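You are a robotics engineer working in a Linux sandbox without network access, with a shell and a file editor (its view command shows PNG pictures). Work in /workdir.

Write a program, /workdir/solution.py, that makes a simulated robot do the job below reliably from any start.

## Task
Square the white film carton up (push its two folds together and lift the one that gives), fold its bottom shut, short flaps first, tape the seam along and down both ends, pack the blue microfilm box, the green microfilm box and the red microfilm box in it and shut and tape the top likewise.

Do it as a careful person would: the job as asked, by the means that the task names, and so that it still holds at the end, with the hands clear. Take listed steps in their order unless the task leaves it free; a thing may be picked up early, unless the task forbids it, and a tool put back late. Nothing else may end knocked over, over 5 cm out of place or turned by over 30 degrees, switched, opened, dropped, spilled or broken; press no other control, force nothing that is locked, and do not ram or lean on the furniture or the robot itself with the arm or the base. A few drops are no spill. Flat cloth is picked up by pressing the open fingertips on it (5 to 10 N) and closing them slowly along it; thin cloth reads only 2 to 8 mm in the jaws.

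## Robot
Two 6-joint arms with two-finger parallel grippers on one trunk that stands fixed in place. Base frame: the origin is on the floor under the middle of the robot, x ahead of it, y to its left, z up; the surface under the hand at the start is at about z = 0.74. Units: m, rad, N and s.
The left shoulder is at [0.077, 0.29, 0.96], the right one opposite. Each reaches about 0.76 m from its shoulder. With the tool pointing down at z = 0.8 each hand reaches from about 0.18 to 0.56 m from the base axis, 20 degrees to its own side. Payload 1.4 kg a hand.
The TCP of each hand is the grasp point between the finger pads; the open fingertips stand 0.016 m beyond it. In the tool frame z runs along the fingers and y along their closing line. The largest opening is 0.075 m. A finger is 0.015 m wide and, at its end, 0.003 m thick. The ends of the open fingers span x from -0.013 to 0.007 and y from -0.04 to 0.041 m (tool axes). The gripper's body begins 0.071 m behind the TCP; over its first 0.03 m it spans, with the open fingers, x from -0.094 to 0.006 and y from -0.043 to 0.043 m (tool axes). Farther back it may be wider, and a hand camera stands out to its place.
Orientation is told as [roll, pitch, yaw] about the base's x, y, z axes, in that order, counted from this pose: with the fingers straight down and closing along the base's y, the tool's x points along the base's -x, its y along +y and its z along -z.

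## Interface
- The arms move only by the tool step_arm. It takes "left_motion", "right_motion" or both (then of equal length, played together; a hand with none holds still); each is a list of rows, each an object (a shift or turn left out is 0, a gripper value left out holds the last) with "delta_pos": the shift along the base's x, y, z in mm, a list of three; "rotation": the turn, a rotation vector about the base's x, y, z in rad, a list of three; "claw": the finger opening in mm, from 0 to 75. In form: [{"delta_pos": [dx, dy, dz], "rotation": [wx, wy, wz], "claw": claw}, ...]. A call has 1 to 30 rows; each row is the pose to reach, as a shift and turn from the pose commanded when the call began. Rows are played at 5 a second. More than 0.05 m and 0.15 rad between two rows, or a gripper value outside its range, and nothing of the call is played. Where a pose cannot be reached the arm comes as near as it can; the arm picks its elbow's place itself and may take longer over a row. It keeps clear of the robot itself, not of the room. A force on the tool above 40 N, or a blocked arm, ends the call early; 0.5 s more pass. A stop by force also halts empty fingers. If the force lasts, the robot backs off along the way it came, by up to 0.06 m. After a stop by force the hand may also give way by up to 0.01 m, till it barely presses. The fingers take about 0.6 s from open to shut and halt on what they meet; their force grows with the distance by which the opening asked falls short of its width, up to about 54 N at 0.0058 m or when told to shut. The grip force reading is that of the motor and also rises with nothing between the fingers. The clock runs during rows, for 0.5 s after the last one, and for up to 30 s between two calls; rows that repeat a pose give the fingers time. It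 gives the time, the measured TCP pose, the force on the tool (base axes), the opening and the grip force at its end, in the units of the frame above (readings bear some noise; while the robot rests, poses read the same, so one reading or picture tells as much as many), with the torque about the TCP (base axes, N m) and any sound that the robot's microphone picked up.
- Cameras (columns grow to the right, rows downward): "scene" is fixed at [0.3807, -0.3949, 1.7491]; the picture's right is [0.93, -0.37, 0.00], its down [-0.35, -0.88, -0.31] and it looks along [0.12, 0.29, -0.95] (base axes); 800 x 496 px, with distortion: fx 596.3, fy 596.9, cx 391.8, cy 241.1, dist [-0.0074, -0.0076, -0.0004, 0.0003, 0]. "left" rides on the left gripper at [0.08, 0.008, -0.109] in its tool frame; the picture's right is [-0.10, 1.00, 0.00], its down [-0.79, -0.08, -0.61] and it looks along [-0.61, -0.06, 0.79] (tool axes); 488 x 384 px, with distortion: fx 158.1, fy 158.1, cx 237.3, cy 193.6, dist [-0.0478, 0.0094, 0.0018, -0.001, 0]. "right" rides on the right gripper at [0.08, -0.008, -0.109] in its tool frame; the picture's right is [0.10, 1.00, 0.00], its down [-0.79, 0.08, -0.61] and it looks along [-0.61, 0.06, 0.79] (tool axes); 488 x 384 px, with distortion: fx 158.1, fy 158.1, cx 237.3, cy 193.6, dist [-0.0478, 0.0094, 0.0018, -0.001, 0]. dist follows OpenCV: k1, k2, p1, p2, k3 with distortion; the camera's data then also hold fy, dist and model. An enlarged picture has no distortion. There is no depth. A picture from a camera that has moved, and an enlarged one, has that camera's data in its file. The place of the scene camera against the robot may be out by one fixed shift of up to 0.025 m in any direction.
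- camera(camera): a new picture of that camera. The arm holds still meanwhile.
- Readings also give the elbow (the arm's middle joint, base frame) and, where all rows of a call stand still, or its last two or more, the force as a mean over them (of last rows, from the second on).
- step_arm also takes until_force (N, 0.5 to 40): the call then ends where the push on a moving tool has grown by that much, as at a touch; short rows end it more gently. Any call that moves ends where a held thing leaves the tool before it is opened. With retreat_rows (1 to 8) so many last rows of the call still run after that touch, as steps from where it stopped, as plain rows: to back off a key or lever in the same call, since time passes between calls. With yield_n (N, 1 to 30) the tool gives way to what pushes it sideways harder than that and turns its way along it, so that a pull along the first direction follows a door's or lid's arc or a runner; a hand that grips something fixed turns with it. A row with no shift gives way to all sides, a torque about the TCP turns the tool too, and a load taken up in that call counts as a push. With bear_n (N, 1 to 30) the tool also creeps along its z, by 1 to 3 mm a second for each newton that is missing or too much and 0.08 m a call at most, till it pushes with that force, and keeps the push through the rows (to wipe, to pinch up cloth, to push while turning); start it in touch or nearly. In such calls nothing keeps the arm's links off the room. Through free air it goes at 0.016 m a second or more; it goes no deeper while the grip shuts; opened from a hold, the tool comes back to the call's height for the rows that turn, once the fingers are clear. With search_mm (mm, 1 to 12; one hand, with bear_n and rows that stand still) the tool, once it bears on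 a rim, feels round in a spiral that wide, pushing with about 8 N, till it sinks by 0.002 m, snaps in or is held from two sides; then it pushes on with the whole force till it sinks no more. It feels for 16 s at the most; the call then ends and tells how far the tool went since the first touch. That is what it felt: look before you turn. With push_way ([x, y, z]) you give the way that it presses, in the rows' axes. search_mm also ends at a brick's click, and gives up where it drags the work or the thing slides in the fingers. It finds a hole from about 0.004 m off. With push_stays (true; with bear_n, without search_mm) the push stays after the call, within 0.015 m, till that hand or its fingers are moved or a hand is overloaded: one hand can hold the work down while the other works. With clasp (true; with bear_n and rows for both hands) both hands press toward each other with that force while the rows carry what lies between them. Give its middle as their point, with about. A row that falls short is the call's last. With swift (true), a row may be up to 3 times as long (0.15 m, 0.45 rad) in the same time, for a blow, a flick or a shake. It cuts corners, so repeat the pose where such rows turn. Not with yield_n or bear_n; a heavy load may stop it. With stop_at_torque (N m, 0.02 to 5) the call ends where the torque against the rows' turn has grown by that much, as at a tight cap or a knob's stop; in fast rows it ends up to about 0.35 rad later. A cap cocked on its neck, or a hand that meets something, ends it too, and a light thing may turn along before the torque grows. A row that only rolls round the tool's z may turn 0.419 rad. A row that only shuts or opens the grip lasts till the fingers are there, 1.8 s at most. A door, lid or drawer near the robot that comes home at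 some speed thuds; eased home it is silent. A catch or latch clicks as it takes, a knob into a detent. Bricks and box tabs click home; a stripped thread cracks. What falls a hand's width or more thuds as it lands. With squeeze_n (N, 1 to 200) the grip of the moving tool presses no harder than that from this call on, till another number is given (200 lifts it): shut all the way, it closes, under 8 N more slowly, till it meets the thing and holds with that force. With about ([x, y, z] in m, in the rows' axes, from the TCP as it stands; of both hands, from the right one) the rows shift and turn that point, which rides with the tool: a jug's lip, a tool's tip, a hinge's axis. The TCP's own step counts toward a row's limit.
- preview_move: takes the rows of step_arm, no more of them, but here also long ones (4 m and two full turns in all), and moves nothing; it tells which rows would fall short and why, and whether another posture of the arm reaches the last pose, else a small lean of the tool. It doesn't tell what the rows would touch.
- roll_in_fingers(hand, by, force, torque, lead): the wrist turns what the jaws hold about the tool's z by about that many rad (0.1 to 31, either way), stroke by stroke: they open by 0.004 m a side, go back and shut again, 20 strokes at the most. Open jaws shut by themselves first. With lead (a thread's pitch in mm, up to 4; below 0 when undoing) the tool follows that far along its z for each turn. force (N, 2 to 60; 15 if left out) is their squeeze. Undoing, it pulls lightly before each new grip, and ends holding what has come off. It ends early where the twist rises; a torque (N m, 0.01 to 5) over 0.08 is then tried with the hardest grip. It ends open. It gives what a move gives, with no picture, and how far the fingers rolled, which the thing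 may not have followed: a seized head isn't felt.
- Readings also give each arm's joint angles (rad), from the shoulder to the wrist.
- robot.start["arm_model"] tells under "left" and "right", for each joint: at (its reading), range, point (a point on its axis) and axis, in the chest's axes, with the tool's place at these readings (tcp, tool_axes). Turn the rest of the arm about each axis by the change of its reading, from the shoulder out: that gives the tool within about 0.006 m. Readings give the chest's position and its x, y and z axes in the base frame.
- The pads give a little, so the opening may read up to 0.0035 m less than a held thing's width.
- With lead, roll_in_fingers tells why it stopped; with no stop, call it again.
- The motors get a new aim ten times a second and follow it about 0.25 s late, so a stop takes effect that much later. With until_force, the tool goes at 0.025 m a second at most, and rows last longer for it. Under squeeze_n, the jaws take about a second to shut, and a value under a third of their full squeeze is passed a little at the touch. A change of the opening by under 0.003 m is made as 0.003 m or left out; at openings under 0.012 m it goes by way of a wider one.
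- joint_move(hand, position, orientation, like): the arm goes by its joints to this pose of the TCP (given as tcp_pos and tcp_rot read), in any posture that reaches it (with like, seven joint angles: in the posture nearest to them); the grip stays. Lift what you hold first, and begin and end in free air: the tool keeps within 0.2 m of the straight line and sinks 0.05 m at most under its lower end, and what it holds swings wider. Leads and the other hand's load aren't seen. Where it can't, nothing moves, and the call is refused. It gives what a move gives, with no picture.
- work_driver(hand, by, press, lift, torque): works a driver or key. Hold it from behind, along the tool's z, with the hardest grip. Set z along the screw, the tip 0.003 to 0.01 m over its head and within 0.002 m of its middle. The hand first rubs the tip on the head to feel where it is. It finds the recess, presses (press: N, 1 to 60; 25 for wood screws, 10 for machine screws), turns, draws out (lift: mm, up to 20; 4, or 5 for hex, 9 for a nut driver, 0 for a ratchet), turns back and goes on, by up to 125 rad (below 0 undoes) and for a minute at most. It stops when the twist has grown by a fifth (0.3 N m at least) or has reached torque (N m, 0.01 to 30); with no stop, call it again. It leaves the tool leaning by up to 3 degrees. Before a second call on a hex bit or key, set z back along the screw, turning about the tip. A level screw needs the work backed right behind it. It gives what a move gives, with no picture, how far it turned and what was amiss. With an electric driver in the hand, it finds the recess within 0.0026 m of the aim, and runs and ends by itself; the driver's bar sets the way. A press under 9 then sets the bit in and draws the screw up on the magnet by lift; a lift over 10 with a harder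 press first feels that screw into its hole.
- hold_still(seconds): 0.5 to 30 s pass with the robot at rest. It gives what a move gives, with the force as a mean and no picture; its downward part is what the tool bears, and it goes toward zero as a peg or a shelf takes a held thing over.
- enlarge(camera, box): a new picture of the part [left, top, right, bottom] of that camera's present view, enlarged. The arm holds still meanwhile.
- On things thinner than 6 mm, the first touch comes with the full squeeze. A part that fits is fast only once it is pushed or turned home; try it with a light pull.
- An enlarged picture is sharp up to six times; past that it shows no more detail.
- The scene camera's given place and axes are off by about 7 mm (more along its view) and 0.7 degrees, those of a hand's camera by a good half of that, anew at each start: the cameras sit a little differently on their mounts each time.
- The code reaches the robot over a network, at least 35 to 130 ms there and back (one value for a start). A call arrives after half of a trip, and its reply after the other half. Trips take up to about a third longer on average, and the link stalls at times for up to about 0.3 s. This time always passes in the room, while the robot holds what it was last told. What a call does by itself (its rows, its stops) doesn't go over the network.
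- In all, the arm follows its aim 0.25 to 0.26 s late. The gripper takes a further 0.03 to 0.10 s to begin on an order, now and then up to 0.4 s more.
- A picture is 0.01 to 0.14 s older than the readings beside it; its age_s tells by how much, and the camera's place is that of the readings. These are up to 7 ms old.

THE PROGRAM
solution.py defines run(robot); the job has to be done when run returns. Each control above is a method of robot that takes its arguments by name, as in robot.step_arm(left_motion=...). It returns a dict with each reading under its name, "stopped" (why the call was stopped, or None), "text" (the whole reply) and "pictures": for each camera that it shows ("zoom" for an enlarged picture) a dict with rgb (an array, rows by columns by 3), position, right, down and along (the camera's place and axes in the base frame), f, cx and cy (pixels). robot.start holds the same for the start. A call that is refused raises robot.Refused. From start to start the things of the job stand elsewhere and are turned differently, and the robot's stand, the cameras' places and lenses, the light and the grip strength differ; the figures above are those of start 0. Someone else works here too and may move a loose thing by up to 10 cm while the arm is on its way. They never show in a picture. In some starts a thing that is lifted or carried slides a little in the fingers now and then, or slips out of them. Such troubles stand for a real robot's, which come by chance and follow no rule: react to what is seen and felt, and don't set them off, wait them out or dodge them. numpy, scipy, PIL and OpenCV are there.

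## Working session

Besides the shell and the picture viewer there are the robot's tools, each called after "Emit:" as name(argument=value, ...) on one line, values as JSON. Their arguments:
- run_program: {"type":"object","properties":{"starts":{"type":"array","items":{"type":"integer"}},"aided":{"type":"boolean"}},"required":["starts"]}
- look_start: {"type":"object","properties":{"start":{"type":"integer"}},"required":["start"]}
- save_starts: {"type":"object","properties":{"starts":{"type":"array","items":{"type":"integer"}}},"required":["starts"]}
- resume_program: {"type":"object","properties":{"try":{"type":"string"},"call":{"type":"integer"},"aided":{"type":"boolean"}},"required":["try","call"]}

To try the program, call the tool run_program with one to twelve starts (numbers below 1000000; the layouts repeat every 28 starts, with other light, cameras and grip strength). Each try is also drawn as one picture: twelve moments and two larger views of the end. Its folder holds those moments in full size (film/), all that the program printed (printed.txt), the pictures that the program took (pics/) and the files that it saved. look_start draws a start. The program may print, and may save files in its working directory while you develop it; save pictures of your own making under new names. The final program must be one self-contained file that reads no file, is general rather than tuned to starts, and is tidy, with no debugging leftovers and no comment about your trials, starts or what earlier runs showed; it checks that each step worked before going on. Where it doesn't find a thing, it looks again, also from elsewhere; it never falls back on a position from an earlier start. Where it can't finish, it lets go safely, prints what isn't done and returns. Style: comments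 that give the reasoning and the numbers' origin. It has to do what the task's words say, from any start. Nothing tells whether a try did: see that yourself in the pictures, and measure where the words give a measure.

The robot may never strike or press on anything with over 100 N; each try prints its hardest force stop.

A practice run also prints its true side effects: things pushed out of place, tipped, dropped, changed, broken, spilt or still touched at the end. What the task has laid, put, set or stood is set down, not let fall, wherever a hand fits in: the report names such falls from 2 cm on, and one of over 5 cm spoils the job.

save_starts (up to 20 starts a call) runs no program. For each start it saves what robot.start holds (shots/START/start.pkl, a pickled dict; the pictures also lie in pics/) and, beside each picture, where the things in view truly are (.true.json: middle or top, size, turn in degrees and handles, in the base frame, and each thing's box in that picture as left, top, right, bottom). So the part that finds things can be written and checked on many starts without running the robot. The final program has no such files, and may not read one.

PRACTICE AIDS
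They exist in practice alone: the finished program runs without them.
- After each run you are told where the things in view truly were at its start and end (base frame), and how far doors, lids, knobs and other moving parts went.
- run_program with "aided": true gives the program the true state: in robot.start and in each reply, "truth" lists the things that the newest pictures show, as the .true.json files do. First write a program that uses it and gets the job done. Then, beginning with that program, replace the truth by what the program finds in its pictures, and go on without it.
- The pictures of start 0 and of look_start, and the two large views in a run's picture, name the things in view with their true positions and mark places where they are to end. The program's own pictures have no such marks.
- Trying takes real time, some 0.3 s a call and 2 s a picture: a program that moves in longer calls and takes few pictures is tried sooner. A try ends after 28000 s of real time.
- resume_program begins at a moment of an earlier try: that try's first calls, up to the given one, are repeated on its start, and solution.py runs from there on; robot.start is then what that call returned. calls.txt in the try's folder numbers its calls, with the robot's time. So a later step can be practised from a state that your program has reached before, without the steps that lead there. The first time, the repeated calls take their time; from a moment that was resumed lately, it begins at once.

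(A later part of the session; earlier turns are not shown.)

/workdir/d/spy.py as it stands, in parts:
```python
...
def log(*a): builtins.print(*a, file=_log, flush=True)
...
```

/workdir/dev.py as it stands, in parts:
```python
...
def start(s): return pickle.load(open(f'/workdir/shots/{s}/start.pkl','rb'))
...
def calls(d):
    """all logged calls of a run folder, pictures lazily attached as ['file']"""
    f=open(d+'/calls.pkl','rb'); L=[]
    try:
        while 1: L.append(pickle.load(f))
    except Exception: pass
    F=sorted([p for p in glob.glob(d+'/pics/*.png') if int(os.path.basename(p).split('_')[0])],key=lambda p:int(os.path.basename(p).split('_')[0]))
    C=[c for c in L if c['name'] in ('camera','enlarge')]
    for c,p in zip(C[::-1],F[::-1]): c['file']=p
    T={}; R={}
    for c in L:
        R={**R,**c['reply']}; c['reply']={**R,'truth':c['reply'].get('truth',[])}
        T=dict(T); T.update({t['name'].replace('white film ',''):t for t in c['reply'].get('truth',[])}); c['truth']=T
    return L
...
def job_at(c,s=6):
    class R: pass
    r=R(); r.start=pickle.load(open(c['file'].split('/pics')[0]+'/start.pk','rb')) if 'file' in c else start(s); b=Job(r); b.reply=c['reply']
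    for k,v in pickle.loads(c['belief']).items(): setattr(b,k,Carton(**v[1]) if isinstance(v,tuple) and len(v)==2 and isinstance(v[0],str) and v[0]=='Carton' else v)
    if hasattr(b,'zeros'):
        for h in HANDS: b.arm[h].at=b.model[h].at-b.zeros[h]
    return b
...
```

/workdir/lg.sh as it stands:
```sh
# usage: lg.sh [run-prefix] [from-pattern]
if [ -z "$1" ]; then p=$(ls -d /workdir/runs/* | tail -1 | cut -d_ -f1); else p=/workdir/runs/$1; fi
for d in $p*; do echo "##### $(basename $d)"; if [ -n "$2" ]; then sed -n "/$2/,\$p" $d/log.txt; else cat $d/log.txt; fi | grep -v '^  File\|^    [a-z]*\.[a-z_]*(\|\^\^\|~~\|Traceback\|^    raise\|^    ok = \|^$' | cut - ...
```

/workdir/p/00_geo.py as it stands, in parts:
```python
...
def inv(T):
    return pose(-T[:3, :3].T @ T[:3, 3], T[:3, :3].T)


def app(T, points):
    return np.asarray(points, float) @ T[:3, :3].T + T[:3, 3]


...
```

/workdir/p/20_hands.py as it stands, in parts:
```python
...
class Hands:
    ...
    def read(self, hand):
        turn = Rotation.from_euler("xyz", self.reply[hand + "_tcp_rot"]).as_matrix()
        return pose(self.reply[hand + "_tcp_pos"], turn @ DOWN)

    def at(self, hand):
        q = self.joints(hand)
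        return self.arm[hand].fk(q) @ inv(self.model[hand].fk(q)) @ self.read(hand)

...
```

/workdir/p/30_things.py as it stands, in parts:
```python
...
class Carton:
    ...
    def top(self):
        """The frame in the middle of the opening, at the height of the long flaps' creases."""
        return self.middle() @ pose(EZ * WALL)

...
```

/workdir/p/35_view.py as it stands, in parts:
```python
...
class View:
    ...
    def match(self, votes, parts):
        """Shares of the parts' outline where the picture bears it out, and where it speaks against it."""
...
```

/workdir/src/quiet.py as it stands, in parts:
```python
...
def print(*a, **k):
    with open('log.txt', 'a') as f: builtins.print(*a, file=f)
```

```bash
cd /workdir && cat rd.py; python3 rd.py 092_start110 "folding the top" 0 99 | tail -32 | cut -c1-230
```

```text
exec(open('dev.py').read())
C=[c for c in calls(rundir(sys.argv[1])) if sys.argv[2] in c['tag']]
for c in C[int(sys.argv[3]):int(sys.argv[4])]:
    r=c['reply']; t=c['truth']
    print('%.1f'%c['t'],c['name'][:4],*[(app(tool(r,h),TIP)*1e3).round().astype(int) for h in HANDS],*[np.round(r[h+'_ft_force']).astype(int) for h in HANDS], round(r['left_width']*1e3), (c['file'][-13:-4],t['carton']['centre'],t['carton']['yaw'],t['carton']['tilt'],' '.join('%s=%.0f'%(n.split()[1][:2]+n.split()[2][0],v['now']) for n,v in t.items() if 'now' in v and abs(v['now'])>3)) if c['name']=='camera' else '')
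843.0 step [354 215 959] [ 310 -396  986] [ 0  0 -1] [0 1 0] 55 
846.6 step [354 215 959] [352 -23 964] [ 1 -1  0] [-3 -6 -1] 55 Traceback (most recent call last):
  File "/workdir/rd.py", line 5, in <module>
    print('%.1f'%c['t'],c['name'][:4],*[(app(tool(r,h),TIP)*1e3).round().astype(int) for h in HANDS],*[np.round(r[h+'_ft_force']).astype(int) for h in HANDS], round(r['left_width']*1e3), (c['file'][-13:-4],t['carton']['centre'],t['carton']['yaw'],t['carton']['tilt'],' '.join('%s=%.0f'%(n.split()[1][:2]+n.split()[2][0],v['now']) for n,v in t.items() if 'now' in v and abs(v['now'])>3)) if c['name']=='camera' else '')
                                                                                                                                                                                            ~^^^^^^^^
KeyError: 'file'
```

View /workdir/runs/092_start110/film.png

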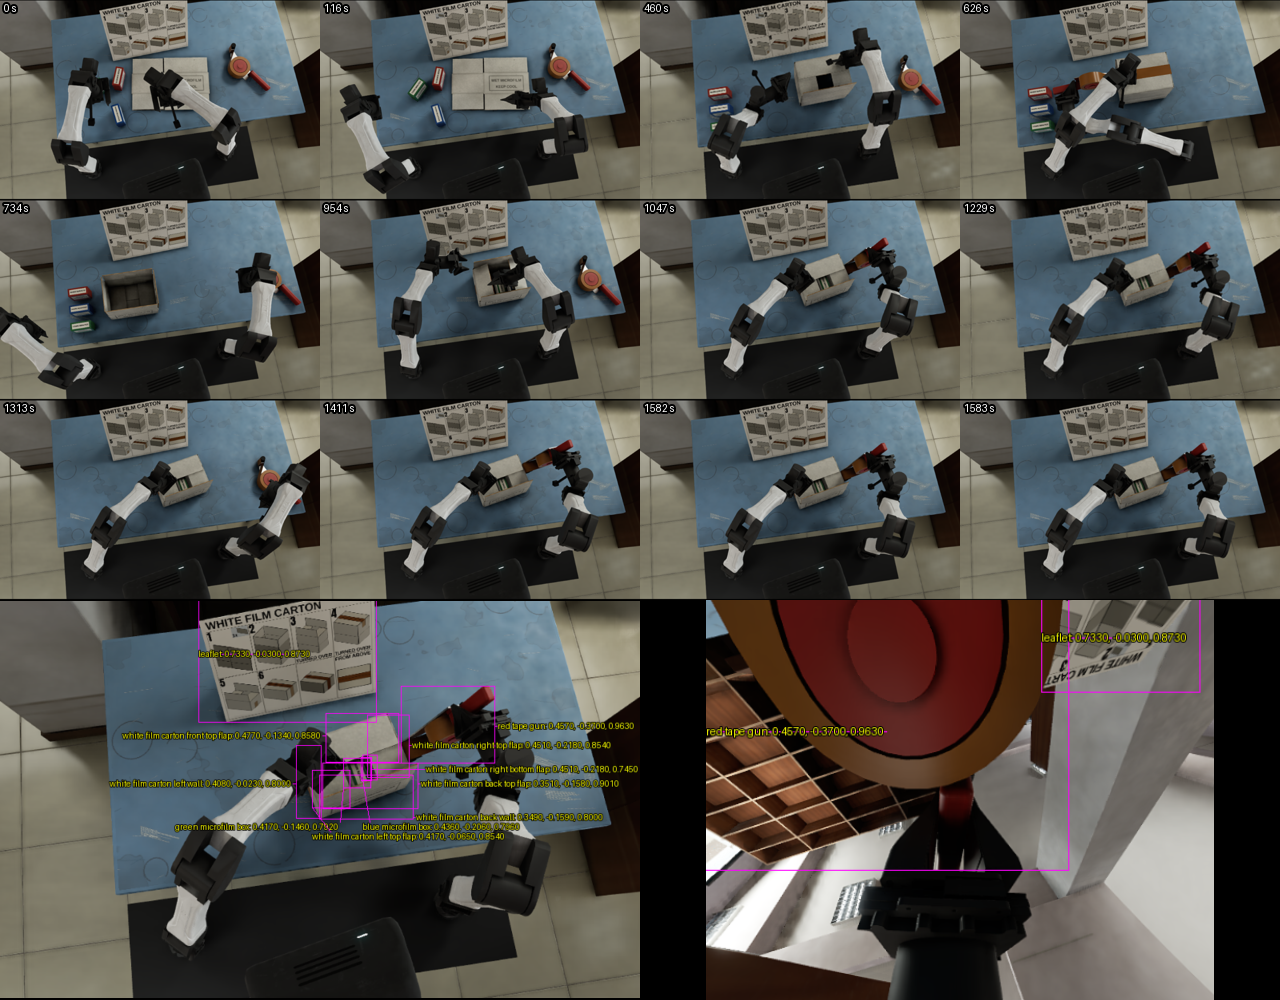

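```bash
cd /workdir && sed -i "s/c\['file'\]\[-13:-4\]/c.get('file','')[-13:-4]/" rd.py && python3 rd.py 092_start110 "folding the top" 0 99 | awk '$1>965' | cut -c1-200; echo; python3 rd.py 092_start111 "folding the top" 0 99 | tail -22 | cut -c1-200
```

```text
965.1 step [487 -67 913] [390 -81 875] [ 3  6 12] [-2  2  6] 18 
966.7 step [485 -69 913] [394 -87 958] [1 7 9] [ 5  1 -1] 18 
968.5 step [471 -68 922] [394 -87 958] [ 3  6 15] [2 0 0] 35 
970.8 step [465 -71 896] [ 471 -227  907] [-1 -2  0] [2 0 0] 17 
972.6 step [459 -72 873] [ 469 -229  883] [-2 -2 -2] [ 2 -1 10] 3 
974.0 step [464 -68 873] [ 469 -229  882] [ 0  0 -1] [ 0 -1  5] 12 
976.0 step [443 -12 886] [ 467 -231  875] [ 2 -2 -3] [-3  1  3] 12 
977.8 step [443 -12 886] [ 465 -233  861] [ 1 -2 -2] [0 1 8] 12 
981.1 step [336 -18 919] [ 465 -233  861] [ 1 -1 -4] [0 0 8] 42 
982.9 step [339 -76 908] [ 465 -233  860] [-1  3  2] [0 2 7] 42 
986.0 step [340 -77 909] [ 465 -233  860] [0 1 1] [1 1 7] 2 
987.1 hold [340 -77 909] [ 465 -233  860] [0 2 1] [0 2 8] 2 
989.7 step [371 -76 898] [ 467 -232  863] [-1  0  1] [ 0 -1  3] 0 
990.7 step [371 -76 898] [ 466 -235  861] [1 0 0] [3 0 7] 0 
992.8 step [389 -75 875] [ 466 -235  860] [-3  2  0] [1 1 9] 0 
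999.4 hold [389 -75 875] [ 466 -235  860] [-1  1  1] [1 1 8] 0 
1001.2 step [375 -75 895] [ 466 -235  860] [ 3 -2 -3] [1 0 8] 0 
1002.6 step [375 -74 894] [ 466 -235  860] [ 2 -2 -1] [1 0 8] 16 
1004.1 step [379 -17 903] [ 466 -235  860] [-1 -1 -1] [1 0 8] 16 
1009.0 step [392 -73 957] [ 466 -235  860] [0 1 1] [1 1 8] 50 
1014.2 step [425 -63 857] [ 466 -235  860] [-3  4 11] [1 0 8] 50 
1015.4 step [424 -62 855] [ 466 -235  860] [ 1  0 16] [2 1 7] 50 
1016.6 step [424 -62 855] [ 467 -234  862] [ 1 -1 16] [2 1 2] 50 
1018.0 step [424 -62 855] [ 465 -235  900] [ 0  0 15] [ 0  0 -2] 50 
1019.0 step [424 -61 855] [ 465 -235  900] [-3  3 18] [ 0  0 -1] 50 
1023.0 step [424 -61 855] [ 224 -453 1003] [-3  2 18] [ 2 -2  3] 50 
1023.0 came [424 -61 855] [ 224 -453 1003] [-3  2 18] [ 2 -2  3] 50 ('', [0.53, -0.153, 0.8], -78.0, 90, 'frb=90 leb=90 bab=90 lew=91 baw=89 let=91 frt=90 bat=4 rib=90 riw=90 rit=90')

927.3 step [464 -73 883] [ 477 -231  904] [0 0 4] [-2  1 -1] 3 
929.0 step [464 -73 881] [ 467 -235  878] [ 0 -1  1] [-1  0  7] 3 
930.7 step [465 -73 883] [ 466 -235  877] [ 0 -1  1] [-1  0  7] 12 
932.7 step [444 -17 894] [ 464 -236  870] [ 2 -2 -4] [1 0 7] 12 
934.4 step [444 -17 894] [ 463 -237  858] [ 1  0 -2] [ 0  1 11] 12 
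937.6 step [337 -20 927] [ 463 -236  858] [-3  1  0] [ 1  1 12] 42 
939.4 step [338 -78 917] [ 463 -236  858] [-2  2  3] [ 1  1 10] 42 
942.5 step [338 -78 917] [ 463 -237  858] [-2  1 -1] [ 1  0 10] 3 
943.5 hold [338 -78 917] [ 463 -237  858] [-1  0  0] [ 0  1 10] 3 
947.0 step [388 -74 881] [ 464 -238  858] [-4  5  3] [ 1  0 11] 3 
953.6 hold [388 -74 881] [ 464 -238  858] [-1  4  1] [ 0  0 11] 3 
955.4 step [377 -75 902] [ 464 -238  858] [0 2 1] [ 0 -1 10] 3 
956.7 step [376 -76 903] [ 464 -238  858] [ 3  0 -1] [ 0  0 10] 16 
958.5 step [380 -17 909] [ 464 -238  858] [ 3 -2 -3] [ 0  0 10] 16 
963.3 step [391 -79 967] [ 464 -238  858] [-2  1  1] [ 1  0 10] 50 
968.5 step [435 -74 867] [ 464 -238  858] [-2  2  9] [-1  0 10] 50 
969.8 step [434 -73 865] [ 464 -238  858] [-2  4 14] [ 0  1 11] 50 
971.1 step [434 -72 866] [ 465 -236  860] [-1  2 12] [2 0 2] 50 
972.7 step [434 -72 866] [ 464 -236  899] [-2  2 13] [ 1  0 -2] 50 
973.6 step [435 -72 865] [ 464 -236  900] [ 0  0 17] [2 0 0] 50 
977.6 step [434 -72 865] [ 139 -517 1004] [ 0  1 16] [ 0 -2  0] 50 
977.6 came [434 -72 865] [ 139 -517 1004] [ 0  1 16] [ 0 -2  0] 50 ('', [0.526, -0.162, 0.8], -86.0, 90, 'leb=90 frb=90 lew=91 bab=90 rib=90 baw=89 let=90 riw=91 frt=90 bat=90 rit=90')
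```

```bash
cd /workdir && python3 rd.py 092_start110 "folding the top" 0 99 | awk '$1>935 && $1<966' | cut -c1-200; echo; python3 rd.py 092_start111 "folding the top" 0 99 | awk '$1>900 && $1<928' | cut -c1-200; cat > /tmp/w.py <<'E'
exec(open('/workdir/dev.py').read())
for d in sorted(glob.glob('/workdir/runs/088*')+glob.glob('/workdir/runs/092*')):
    for tag in ('folding the bottom','folding the top'):
        C=[c for c in calls(d) if tag in c['tag']]
        o=''
        for i,c in enumerate(C):
            if c['name']=='step_arm' and 'squeeze_n' in c['args'] and 'right_motion' not in c['args']:
                o+=' | '+' '.join('%d/%d'%(round(1e3*x['reply']['left_width']),np.linalg.norm(x['reply']['left_ft_force'])) for x in C[i+1:i+7])
        if o: print(d[-12:],tag[12:],o)
E
python3 /tmp/w.py 2>&1 | cut -c1-170
```

```text
935.7 step [426 -77 901] [ 437 -239  905] [ 3 -2  0] [0 2 2] 0 
936.7 step [426 -75 953] [ 438 -242  957] [ 0 -2 -2] [-3  2 -2] 0 
941.0 step [ 213  457 1002] [ 438 -243  957] [0 0 1] [ 0 -1 -2] 0 
944.5 step [ 213  457 1002] [ 229 -455 1004] [1 1 0] [ 2 -1  0] 0 
944.5 came [ 213  457 1002] [ 229 -455 1004] [1 1 0] [ 2 -1  0] 0 ('', [0.517, -0.151, 0.8], -86.0, 90, 'frb=90 leb=90 bab=90 lew=90 baw=90 let=56 rib=90 riw=90 rit=55')
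949.2 step [508 -12 926] [ 228 -455 1005] [ 7 -1  0] [0 0 0] 42 
953.6 step [509 -11 926] [390 -86 948] [ 2 -1  0] [-2 -1  1] 42 
953.6 came [509 -11 926] [390 -86 948] [ 2 -1  0] [-2 -1  1] 42 ('', [0.517, -0.151, 0.8], -86.0, 90, 'frb=90 leb=90 bab=90 lew=90 baw=90 let=56 rib=90 riw=90 rit=55')
956.4 step [508 -11 926] [394 -82 874] [1 0 0] [0 3 4] 42 
958.4 step [513 -66 906] [394 -82 874] [-4  2  0] [0 3 4] 42 
961.5 step [512 -67 906] [394 -82 874] [ 4 -2  1] [-1  2  5] 3 
962.5 hold [512 -67 906] [394 -82 873] [ 4 -1  1] [0 3 4] 3 
965.1 step [487 -67 913] [390 -81 875] [ 3  6 12] [-2  2  6] 18 

901.3 step [428 -79 963] [ 140 -511 1001] [-1  0 -1] [ 2 -2 -1] 0 
901.3 came [428 -79 963] [ 140 -511 1001] [-1  0 -1] [ 2 -2 -1] 0 ('', [0.519, -0.152, 0.8], -87.0, 90, 'leb=90 frb=90 lew=88 bab=90 rib=90 baw=92 let=56 riw=88 rit=55')
906.0 step [512 -14 935] [ 140 -511 1002] [1 2 2] [ 0  0 -1] 42 
910.4 step [512 -14 934] [397 -86 942] [-1  2  0] [-7 -1  0] 42 
910.4 came [512 -14 934] [397 -86 942] [-1  2  0] [-7 -1  0] 42 ('', [0.519, -0.152, 0.8], -87.0, 90, 'leb=90 frb=90 lew=88 bab=90 rib=90 baw=92 let=56 riw=88 rit=55')
913.2 step [512 -14 934] [392 -83 868] [-1  1  1] [-1  2  4] 42 
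914.9 step [513 -72 915] [392 -83 868] [-8  4  0] [0 4 5] 42 
918.2 step [512 -72 914] [393 -84 868] [1 0 1] [-1  3  4] 3 
919.2 hold [512 -72 914] [393 -84 868] [ 1 -1  1] [-1  3  5] 3 
922.1 step [477 -75 906] [396 -85 865] [ 2 -3  2] [-2  2  3] 3 
923.7 step [477 -74 906] [392 -87 955] [ 2 -2  1] [-3  0 -2] 3 
925.5 step [464 -74 883] [392 -87 955] [-1  0  5] [ 0 -1 -2] 3 
927.3 step [464 -73 883] [ 477 -231  904] [0 0 4] [-2  1 -1] 3 
Traceback (most recent call last):
  File "/tmp/w.py", line 7, in <module>
    if c['name']=='step_arm' and 'squeeze_n' in c['args'] and 'right_motion' not in c['args']:
                                                ~^^^^^^^^
KeyError: 'args'
```

```bash
cd /workdir && python3 - <<'E'
s=open('dev.py').read()
s=s.replace("    for c in L:\n        R={**R","    for c in L:\n        c['dir']=d; R={**R")
s=s.replace("pickle.load(open(c['file'].split('/pics')[0]+'/start.pk','rb')) if 'file' in c else start(s)","pickle.load(open(c['dir']+'/start.pk','rb'))")
open('dev.py','w').write(s)
E
cat d/spy.py | head -60; cat > /tmp/w.py <<'E'
exec(open('/workdir/dev.py').read())
for d in sorted(sum([glob.glob('/workdir/runs/%s*'%a) for a in sys.argv[1:]],[])):
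    for tag in ('folding the bottom','folding the top'):
        C=[c for c in calls(d) if tag in c['tag']]
        for i,c in enumerate(C):
            if c['name']=='camera' and abs(c['reply']['left_width']-0.042)<0.002 and c['reply']['right_width']<0.003 and len(C)>i+8:
                b=job_at(c); top=b.carton.top(); o=''
                for k in (1,5):
                    b.reply=C[i+k]['reply']; P=inv(top)@b.at('right'); o+=' tip %s heel %d F%d'%((1e3*app(P,(-0.006,0,0.016))).round().astype(int),1e3*app(P,(-0.095,0,-0.06))[2],b.reply['right_ft_force'][2])
                print(d[-12:],tag[12:15],o,' | '+' '.join('%d/%d'%(round(1e3*x['reply']['left_width']),np.linalg.norm(x['reply']['left_ft_force'])) for x in C[i+4:i+9]))
E
python3 /tmp/w.py 088 092 2>&1 | cut -c1-170
```

```text
# ================================================================ development harness (not part of the final file)
import builtins, pickle, base64, zlib, traceback, time as _time
np.set_printoptions(precision=3, suppress=True, linewidth=220)
_log = open('log.txt', 'w')
def log(*a): builtins.print(*a, file=_log, flush=True)
class Spy:
    def __init__(s, robot):
        s.r = robot; s.Refused = robot.Refused; s.start = robot.start; s.truth = {}; s.tag = ''; s.f = open('calls.pkl', 'wb'); s.job = None; s.t = robot.start['time_s']
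        s.note('start', {}, robot.start)
        pickle.dump({**{k: v for k, v in robot.start.items() if k not in ('pictures', 'text', 'truth')}, 'pictures': {'scene': {'position': robot.start['pictures']['scene']['position']}}}, open('start.pk', 'wb'))
    def note(s, name, kw, r):
        s.t = r.get('time_s', s.t)
        for t in r.get('truth', []): s.truth[t['name'].replace('white film ', '')] = t
        q = {k: v for k, v in r.items() if k not in ('pictures', 'text')}
        q['pictures'] = {c: {k: v for k, v in p.items() if k != 'rgb'} for c, p in r.get('pictures', {}).items()}
        b = s.job.snapshot() if s.job is not None and name in ('camera', 'enlarge') else None
        pickle.dump(dict(name=name, kw={k: v for k, v in kw.items() if 'motion' not in k}, t=s.t, reply=q, tag=s.tag, belief=b), s.f); s.f.flush()
        for l in r.get('text', '').split('\n'):
            if 'reach' in l or 'short' in l: log('      %.1f' % s.t, l[:400])
            if 'heard' in l: log('      %.1f' % s.t, l[:100])
        if r.get('stopped'): log('      %.1f STOP' % s.t, r['stopped'][:150])
    def dev_gun(s, G, top):
        t = s.truth.get('red tape gun')
        if t: log('    gun true-believed', app(inv(top), t['centre']) - app(inv(top), G[:3, 3]), t)
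    def __getattr__(s, name):
        def f(**kw):
            r = getattr(s.r, name)(**kw); s.note(name, kw, r); return r
        return f
def snapshot(job):
    def plain(v): return ('Carton', vars(v).copy()) if isinstance(v, Carton) else v
    return pickle.dumps({k: plain(v) for k, v in vars(job).items() if k not in ('robot', 'arm', 'model', 'reply') and not k.startswith('_')} | {'zeros': {h: job.model[h].at - job.arm[h].at for h in HANDS}})
def restore(job, blob):
    for k, v in pickle.loads(blob).items(): setattr(job, k, Carton(**v[1]) if isinstance(v, tuple) and len(v) == 2 and isinstance(v[0], str) and v[0] == 'Carton' else v)
    for h in HANDS: job.arm[h].at = job.model[h].at - job.zeros[h]
    del job.zeros
    if getattr(job, 'gun_home', None) is not None: job.home['gun'] = job.gun_home
Hands.snapshot = snapshot
def dev_roller(g):
    r = g.hands.robot
    if not OPT.get('true'): return ''
    r.camera(camera='scene'); T = r.truth; t = T['red tape gun']; I = T['carton inside']
    C = flat_pose(*I['top'][:2], wrap(rad(I['yaw'] + 90), np.pi), g.top[2, 3])
    G = g.hands.at('right') @ inv(TAPING_GRIP)
    x = unit(app(inv(G), t['centre']) - app(inv(G), t['handles'][0])); h = unit([0.0905, 0.017, 0])
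    R = cv2.Rodrigues(np.cross(h, x))[0]
    return 'TRUE %s carton %s %.0f' % ((1e3 * app(inv(C), t['centre'] + G[:3, :3] @ R @ ROLLER)).round(), (1e3 * (inv(g.top) @ C)[:2, 3]).round(), np.degrees(yaw_of(inv(g.top) @ C)))
def dev_calibration(job, S, x):
    fix, sheet, z, m = S.unpack(x); o, t = S.misfits(x); eye = S.scene.T[:3, 3]
    log('    eye', (1e3 * (app(fix, eye) - eye)).round(), np.degrees(rotvec(fix[:3, :3])).round(1), 'rim', round(np.median(np.abs(np.concatenate(o))), 2), sum((np.abs(a) < 1.5).sum() for a in o))
    for h in HANDS: log('    ', h, np.degrees(z[h]).round(1), (1e3 * m[h][:3, 3]).round(), 'tips', [round(float(np.hypot(*a)), 1) for (at, _), a in zip(S.tips, t) if at[0] == h])
088_start101 bot  tip [-35  68   3] heel 0 F5 tip [-34  69   3] heel 0 F4  | 3/0 3/10 3/5 3/4 3/3
088_start101 top  tip [-33  71   6] heel 0 F5 tip [-38  70   6] heel 0 F6  | 3/1 17/14 17/9 32/10 3/3
088_start102 bot  tip [-34  68  -1] heel -1 F5 tip [-36  69   0] heel -2 F4  | 3/3 3/6 3/3 3/4 3/2
088_start102 top  tip [-34  72   6] heel 0 F4 tip [-34  72   5] heel -1 F4  | 3/4 3/4 3/3 3/4 3/2
088_start103 bot  tip [-34  67  -1] heel -2 F5 tip [-35  68   0] heel -1 F4  | 3/3 3/8 3/4 3/4 3/2
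088_start103 top  tip [-33  72   6] heel 0 F5 tip [-31  72   6] heel 0 F3  | 3/0 3/5 3/2 3/4 3/2
088_start104 bot  tip [-34  67  -7] heel -8 F5 tip [-33  68  -5] heel -8 F4  | 3/5 3/4 3/1 3/4 3/2
088_start104 top  tip [-34  72  -1] heel -7 F6 tip [-33  72  -2] heel -8 F4  | 3/3 3/5 3/3 3/2 3/2
088_start105 bot  tip [-34  67   1] heel 0 F4 tip [-34  68   2] heel 0 F5  | 3/5 3/7 3/3 3/4 3/3
088_start106 bot  tip [-34  66   0] heel -1 F4 tip [-36  67   0] heel -2 F5  | 3/2 3/4 3/4 3/1 3/2
088_start106 top  tip [-34  73   5] heel 0 F4 tip [-33  71   2] heel -1 F1  | 3/1 3/3 3/2 3/3 3/2
088_start113 bot  tip [-34  67   1] heel 0 F5 tip [-36  67   1] heel 0 F5  | 3/4 3/7 3/4 3/4 3/3
088_start113 top  tip [-35  73   5] heel 0 F3 tip [-34  72   3] heel -1 F2  | 3/1 3/3 3/3 3/4 3/2
088_start114 bot  tip [-34  67   3] heel 0 F5 tip [-34  68   3] heel 0 F4  | 3/1 3/4 3/3 3/4 3/3
092_start107 bot  tip [-34  67   0] heel -1 F3 tip [-35  68   0] heel -1 F5  | 3/4 3/6 3/5 3/5 3/3
092_start107 top  tip [-34  73   6] heel 0 F4 tip [-33  72   4] heel 0 F0  | 3/4 3/5 3/3 3/3 3/2
092_start109 bot  tip [-34  67  -1] heel -1 F5 tip [-34  68   0] heel -2 F4  | 3/0 3/6 3/3 3/4 3/4
092_start109 top  tip [-34  72   4] heel -1 F3 tip [-34  72   4] heel -1 F2  | 3/5 3/6 3/3 3/4 3/3
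092_start110 bot  tip [-34  69   2] heel -1 F4 tip [-34  69   2] heel -1 F4  | 3/1 3/5 3/4 3/3 3/2
092_start110 top  tip [-33  72   6] heel 0 F4 tip [-36  73   8] heel 1 F5  | 3/4 18/13 18/11 35/16 17/2
092_start111 bot  tip [-34  67   0] heel -1 F3 tip [-36  67   1] heel -1 F3  | 3/3 3/8 3/0 3/4 3/3
092_start111 top  tip [-34  72   6] heel 1 F4 tip [-31  70   4] heel 0 F3  | 3/1 3/3 3/3 3/5 3/3
092_start112 bot  tip [-34  68   2] heel 0 F4 tip [-33  69   3] heel 0 F5  | 3/5 3/6 3/3 3/5 3/3
092_start112 top  tip [-35  72   5] heel -1 F5 tip [-35  72   4] heel -1 F3  | 3/1 3/6 3/4 3/3 3/1
092_start115 bot  tip [-34  68   0] heel -1 F5 tip [-34  68   0] heel -2 F4  | 3/4 3/1 3/3 3/3 3/3
092_start115 top  tip [-35  72   5] heel -1 F3 tip [-33  72   3] heel -2 F3  | 3/3 3/5 3/2 3/3 3/2
092_start116 bot  tip [-33  68   0] heel -1 F5 tip [-34  68   0] heel -1 F4  | 3/0 3/5 3/4 3/4 3/3
092_start116 top  tip [-33  72   5] heel 0 F5 tip [-32  72   5] heel 0 F3  | 3/2 3/5 3/3 3/3 3/3
```

```bash
cd /workdir && cat tl.py; python3 tl.py 092_start116 | cut -c1-900; sh lg.sh 092_start116 "== 11" | grep -v "roller \[" | head -30
```

```text
# compact tape log: tl.py run
import sys,re,glob
for d in sorted(glob.glob('/workdir/runs/%s*'%sys.argv[1])):
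    print('####',d[-12:]); line=''
    for l in open(d+'/log.txt'):
        m=re.match(r'\s+roller \[(.*?)\] \[(.*?)\] ?(.*)',l)
        if m:
            p=[int(float(x)) for x in m[1].split()]; o=[int(float(x)) for x in m[2].split()]; h=m[3].split('TRUE')[0].strip(); t=re.search(r'TRUE \[(.*?)\]',m[3])
            if h: line+=' %s(%d,%d,%d)'%(''.join(w[0] for w in h.split(', ')),*p)+('T'+str([int(float(x)) for x in t[1].split()]).replace(' ','')+'o'+str(o).replace(' ','') if t else '')
            last=p,o
        elif 'felt' in l: line+=' F'+str(last[0]).replace(' ','')+'T'+str([int(float(x)) for x in re.search(r'\[(.*?)\]',l)[1].split()]).replace(' ','') if '[' in l else ' F'
        elif 'TROUBLE' in l or 'covered' in l:
            print(line,'last',last if line else '','|',l.strip()[:70]); line=''
#### 092_start116
 F[2,-134,-52]T[2,-136,-55] r(-2,-133,-51) r(-2,-136,-30) r(-2,-135,-6)T[-1,-137,-12]o[4,7,0] F[9,-107,13]T[11,-110,16] r(0,-108,15) r(0,-92,16) r(0,-71,16)T[2,-76,16]o[4,2,2] r(1,-51,16) r(0,-31,16) r(-1,-12,15)T[4,-17,16]o[4,2,1] r(-1,10,16) r(-1,30,16) r(-1,51,16)T[4,46,16]o[4,2,-1] r(0,74,17) r(1,88,16) r(1,108,16)T[5,105,15]o[4,2,-1] r(7,134,-8) F[7,134,-8]T[11,136,-11] r(0,135,-20) r(-1,135,-35)T[1,136,-39]o[4,-4,-1] last ([2, 166, -32], [4, -5, -1]) | covered 1.0
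 F[2,-136,-53]T[22,-141,-56] r(-3,-135,-47) r(-2,-136,-29) r(-2,-136,-12)T[6,-141,-16]o[-8,4,0] r(-8,-107,19) F[7,-108,6]T[16,-115,15] r(1,-90,16) r(1,-72,16) r(1,-52,16)T[8,-61,14]o[-8,0,1] r(1,-30,16) r(0,-12,15) r(-1,8,16)T[6,-4,13]o[-8,0,-1] r(-1,28,16) r(0,50,16) r(-1,73,16)T[6,62,13]o[-8,0,-4] r(0,89,16) r(-1,108,16) last ([5, 140, 3], [-8, 0, -4]) | TROUBLE taping the top the tape has not taken all along
 F[2,-136,-53]T[6,-142,-58] r(-2,-133,-53) r(-2,-136,-31) r(-3,-136,-6)T[3,-141,-14]o[4,4,0] r(10,-107,13) F[10,-107,13]T[14,-115,14] r(1,-91,16) r(0,-70,16)T[7,-83,13]o[4,0,1] r(1,-50,16) r(0,-28,16) r(-1,-12,15)T[5,-25,12]o[4,0,0] r(-1,10,15) r(-1,31,15) r(-1,52,16)T[2,37,13]o[4,0,-4] r(-1,73,16) r(0,88,16) r(0,109,16)T[5,95,12]o[4,0,-4] r(8,141,-9) F[8,141,-9]T[11,132,-15] r(1,136,-20) r(1,136,-35)T[4,131,-42]o[4,3,-4] last ([1, 167, -34], [4, 4, -4]) | covered 1.0
##### 092_start116
== 11 taping the top t=1022 cpu=37
      side 1.0 [0.81 0.95] [ 0.357 -0.673  0.575]
    take gun [ 0.359 -0.671  0.543] [ 0.357 -0.673  0.575]
    width 0.0218
    check 0.0 0.005 2
    felt TRUE [  22. -141.  -56.] carton [7. 8.] -0
      1049.5 heard: rip
      1084.1 heard: rip
      1087.7 heard: rip
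      1091.3 heard: rip
    felt TRUE [  16. -115.   15.] carton [7. 8.] -0
      1113.9 heard: rip
      1117.4 heard: rip
      1126.7 heard: rip
      1129.3 heard: rip
      1133.7 heard: rip
      1138.1 heard: rip
      1142.5 heard: rip
      1146.5 heard: rip
      1150.5 heard: rip
      1154.1 heard: rip
      1158.7 heard: rip
    TROUBLE taping the top the tape has not taken all along
      1173.5 heard: snap
      side 1.0 [0.76 0.95] [ 0.362 -0.672  0.605]
    set gun [ 0.357 -0.673  0.572] [ 0.362 -0.672  0.605]
    carton [ 0.428 -0.166  0.052] 90.0 True 1.0 0.0
    carton [ 0.428 -0.166  0.052] 90.0 True 0.99 0.0
    down left [0.004 0.09  0.001]
```

```bash
cd /workdir && sed -n '/== 11/,/TROUBLE/p' runs/092_start116/log.txt | grep -v "heard:" | sed 's/ *roller //; s/  */ /g' | awk 'NR>4' | head -88 | tr '\n' ';' | cut -c1-3800
```

```text
 check 0.0 0.005 2;[ -2. -150. -53.] [4. 0. 0.] ;[ -1. -145. -52.] [4. 0. 0.] ;[ -1. -140. -52.] [4. 0. 0.] ;[ -1. -137. -52.] [4. 0. 0.] ;[ 1. -136. -52.] [4. 0. 0.] ;[ 2. -136. -53.] [4. 0. 0.] ; felt TRUE [ 22. -141. -56.] carton [7. 8.] -0;[ -2. -133. -51.] [4. 0. 0.] ;[ -3. -135. -47.] [4. 3. 0.] rip ;[ -3. -136. -43.] [4. 4. 0.] ;[ -2. -136. -36.] [4. 4. 0.] ;[ -2. -136. -29.] [4. 4. 0.] ;[ -2. -136. -24.] [4. 4. 0.] ;[ -1. -136. -18.] [4. 4. 0.] ;[ -1. -136. -12.] [4. 4. 0.] ;[ -1. -136. -5.] [4. 5. 0.] ;[ -1. -148. -4.] [4. 5. 0.] ;[ 1. -139. -47.] [16. 5. 0.] ;[ -1. -136. -47.] [16. 5. 0.] ;[ -1. -136. -43.] [16. 4. 0.] ;[ -1. -136. -36.] [16. 5. 0.] ;[ -1. -136. -30.] [16. 5. 0.] ;[ -1. -136. -25.] [16. 5. 0.] ;[ -1. -136. -18.] [16. 5. 0.] ;[ -1. -136. -12.] [16. 5. 0.] ;[ -1. -136. -6.] [16. 5. 0.] ;[ -1. -148. -5.] [16. 5. 0.] ;[ 1. -140. -46.] [-8. 5. 0.] ;[ -1. -137. -47.] [-8. 5. 0.] ;[ -2. -136. -41.]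 [-8. 4. 0.] ;[ -2. -136. -37.] [-8. 4. 0.] ;[ -2. -136. -29.] [-8. 4. 0.] rip ;[ -1. -135. -24.] [-8. 4. 0.] ;[ -1. -136. -18.] [-8. 5. 0.] ;[ -2. -136. -12.] [-8. 4. 0.] rip TRUE [ 6. -141. -16.] carton [7. 8.] -0;[ -2. -136. -6.] [-8. 4. 0.] ;[ -1. -136. -0.] [-8. 4. 0.] ;[ -8. -107. 19.] [-8. 5. 0.] rip ;[ 3. -140. 8.] [-8. 5. 0.] ;[ -3. -109. 28.] [-8. 0. 12.] ;[ -4. -110. 18.] [-8. 0. 12.] ;[ -3. -110. 13.] [-8. 0. 12.] ;[ -4. -110. 8.] [-8. 0. 12.] ;[ -0. -109. 7.] [-8. 0. 12.] ;[ 4. -108. 6.] [-8. 0. 12.] ;[ 7. -108. 6.] [-8. 0. 12.] ; felt TRUE [ 16. -115. 15.] carton [7. 8.] -0;[ 1. -109. 15.] [-8. 0. 2.] ;[ 1. -106. 16.] [-8. 0. 1.] ;[ 2. -102. 16.] [-8. 0. 1.] ;[ 1. -97. 16.] [-8. 0. 1.] ;[ 1. -90. 16.] [-8. 0. 1.] rip ;[ 0. -84. 16.] [-8. 0. 1.] ;[ 0. -78. 16.] [-8. 0. 1.] ;[ 1. -72. 16.] [-8. 0. 1.] rip ;[ 1. -62. 16.] [-8. 0. 1.] ;[ 1. -52. 16.] [-8. 0. 1.] rip TRUE [ 8. -61. 14.] carton [7. 8.] -0;[ 1. -41. 16.] [-8. 0. 1.] ;[ 1. -30. 16.] [-8. 0. 1.] rip ;[ 0. -20. 15.] [-8. 0. 1.] ;[ -0. -12. 15.] [-8. 0. 0.] rip ;[-1. -2. 15.] [-8. 0. -1.] ;[-1. 8. 16.] [-8. 0. -1.] rip TRUE [ 6. -4. 13.] carton [7. 8.] -0;[-1. 18. 15.] [-8. 0. -1.] ;[-1. 28. 16.] [-8. 0. -2.] rip ;[-1. 40. 15.] [-8. 0. -3.] ;[-0. 50. 16.] [-8. 0. -3.] rip ;[-1. 61. 15.] [-8. 0. -4.] ;[-1. 73. 16.] [-8. 0. -4.] rip TRUE [ 6. 62. 13.] carton [7. 8.] -0;[-1. 78. 16.] [-8. 0. -4.] ;[-0. 83. 16.] [-8. 0. -4.] ;[-0. 89. 16.] [-8. 0. -4.] rip ;[ 1. 94. 16.] [-8. 0. -4.] ;[-0. 99. 16.] [-8. 0. -4.] ;[ -0. 104. 16.] [-8. 0. -4.] ;[ -1. 108. 16.] [-8. 0. -4.] rip ;[ -0. 114. 16.] [-8. 0. -4.] ;[ 0. 118. 17.] [-8. 0. -4.] ;[ -0. 124. 16.] [-8. 0. -3.] ;[ 5. 140. 3.] [-8. 0. -4.] ; TROUBLE taping the top the tape has not taken all along;
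```

```bash
cd /workdir && cat > /tmp/s.py <<'E'
import re,glob
for d in sorted(glob.glob('/workdir/runs/0[7-9]*')):
    try: L=open(d+'/log.txt').read().split('\n')
    except: continue
    ev=[];ox=None;sh=False
    for l in L:
        m=re.match(r'\s+roller \[(.*?)\] \[(.*?)\] ?(.*)',l)
        if m:
            p=[int(float(x)) for x in m[1].split()]; o=[int(float(x)) for x in m[2].split()]; h=m[3].split('TRUE')[0].strip()
            if ox is not None and abs(o[0]-ox)>8: ev.append('SH%d@(%d,%d)'%(o[0],*p[1:])); sh=True
            ox=o[0]
            if h: ev.append('%s(%d,%d)'%(h[0],*p[1:]))
        elif 'TROUBLE' in l or 'covered' in l or l.startswith('=='):
            if sh: print(d[-12:],' '.join(ev)[:420],'|',l.strip()[:12])
            ev=[];ox=None;sh=False
E
python3 /tmp/s.py
```

```text
s/084_start3 SH13@(-59,-12) r(-133,-63) s(-136,-46) r(-136,-28) r(-106,15) r(-88,16) r(-67,16) r(-48,16) r(-27,14) r(4,13) r(16,13) r(37,14) r(57,14) r(72,16) r(88,16) r(107,16) r(133,-8) r(136,-23) r(136,-39) s(138,-62) | == 17 puttin
s/085_start1 SH17@(-65,-2) | TROUBLE tapi
s/085_start1 SH28@(-47,3) | TROUBLE tapi
088_start104 SH12@(-139,-59) SH-12@(-139,-60) r(-136,-55) r(-136,-32) r(-136,-14) SH0@(-105,17) SH-24@(-105,22) r(-105,22) r(-96,16) r(-78,16) r(-58,16) r(-28,16) r(-13,16) r(16,15) r(38,15) r(50,15) r(70,16) r(90,16) r(110,16) r(135,-13) r(136,-17) r(136,-40) | covered 1.0
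092_start110 SH16@(-139,-52) SH-8@(-140,-51) SH26@(-139,-51) SH-18@(-139,-52) | TROUBLE tapi
092_start110 SH16@(-139,-52) SH-8@(-140,-52) SH26@(-140,-52) SH-18@(-140,-51) | TROUBLE tapi
092_start110 SH16@(-139,-51) SH-8@(-139,-51) SH26@(-139,-52) SH-18@(-139,-50) | TROUBLE tapi
092_start110 SH16@(-139,-53) SH-8@(-140,-53) SH26@(-139,-54) SH-18@(-140,-51) | TROUBLE tapi
092_start116 r(-135,-47) SH16@(-139,-47) SH-8@(-140,-46) r(-136,-29) r(-136,-12) r(-107,19) r(-90,16) r(-72,16) r(-52,16) r(-30,16) r(-12,15) r(8,16) r(28,16) r(50,16) r(73,16) r(89,16) r(108,16) | TROUBLE tapi
```

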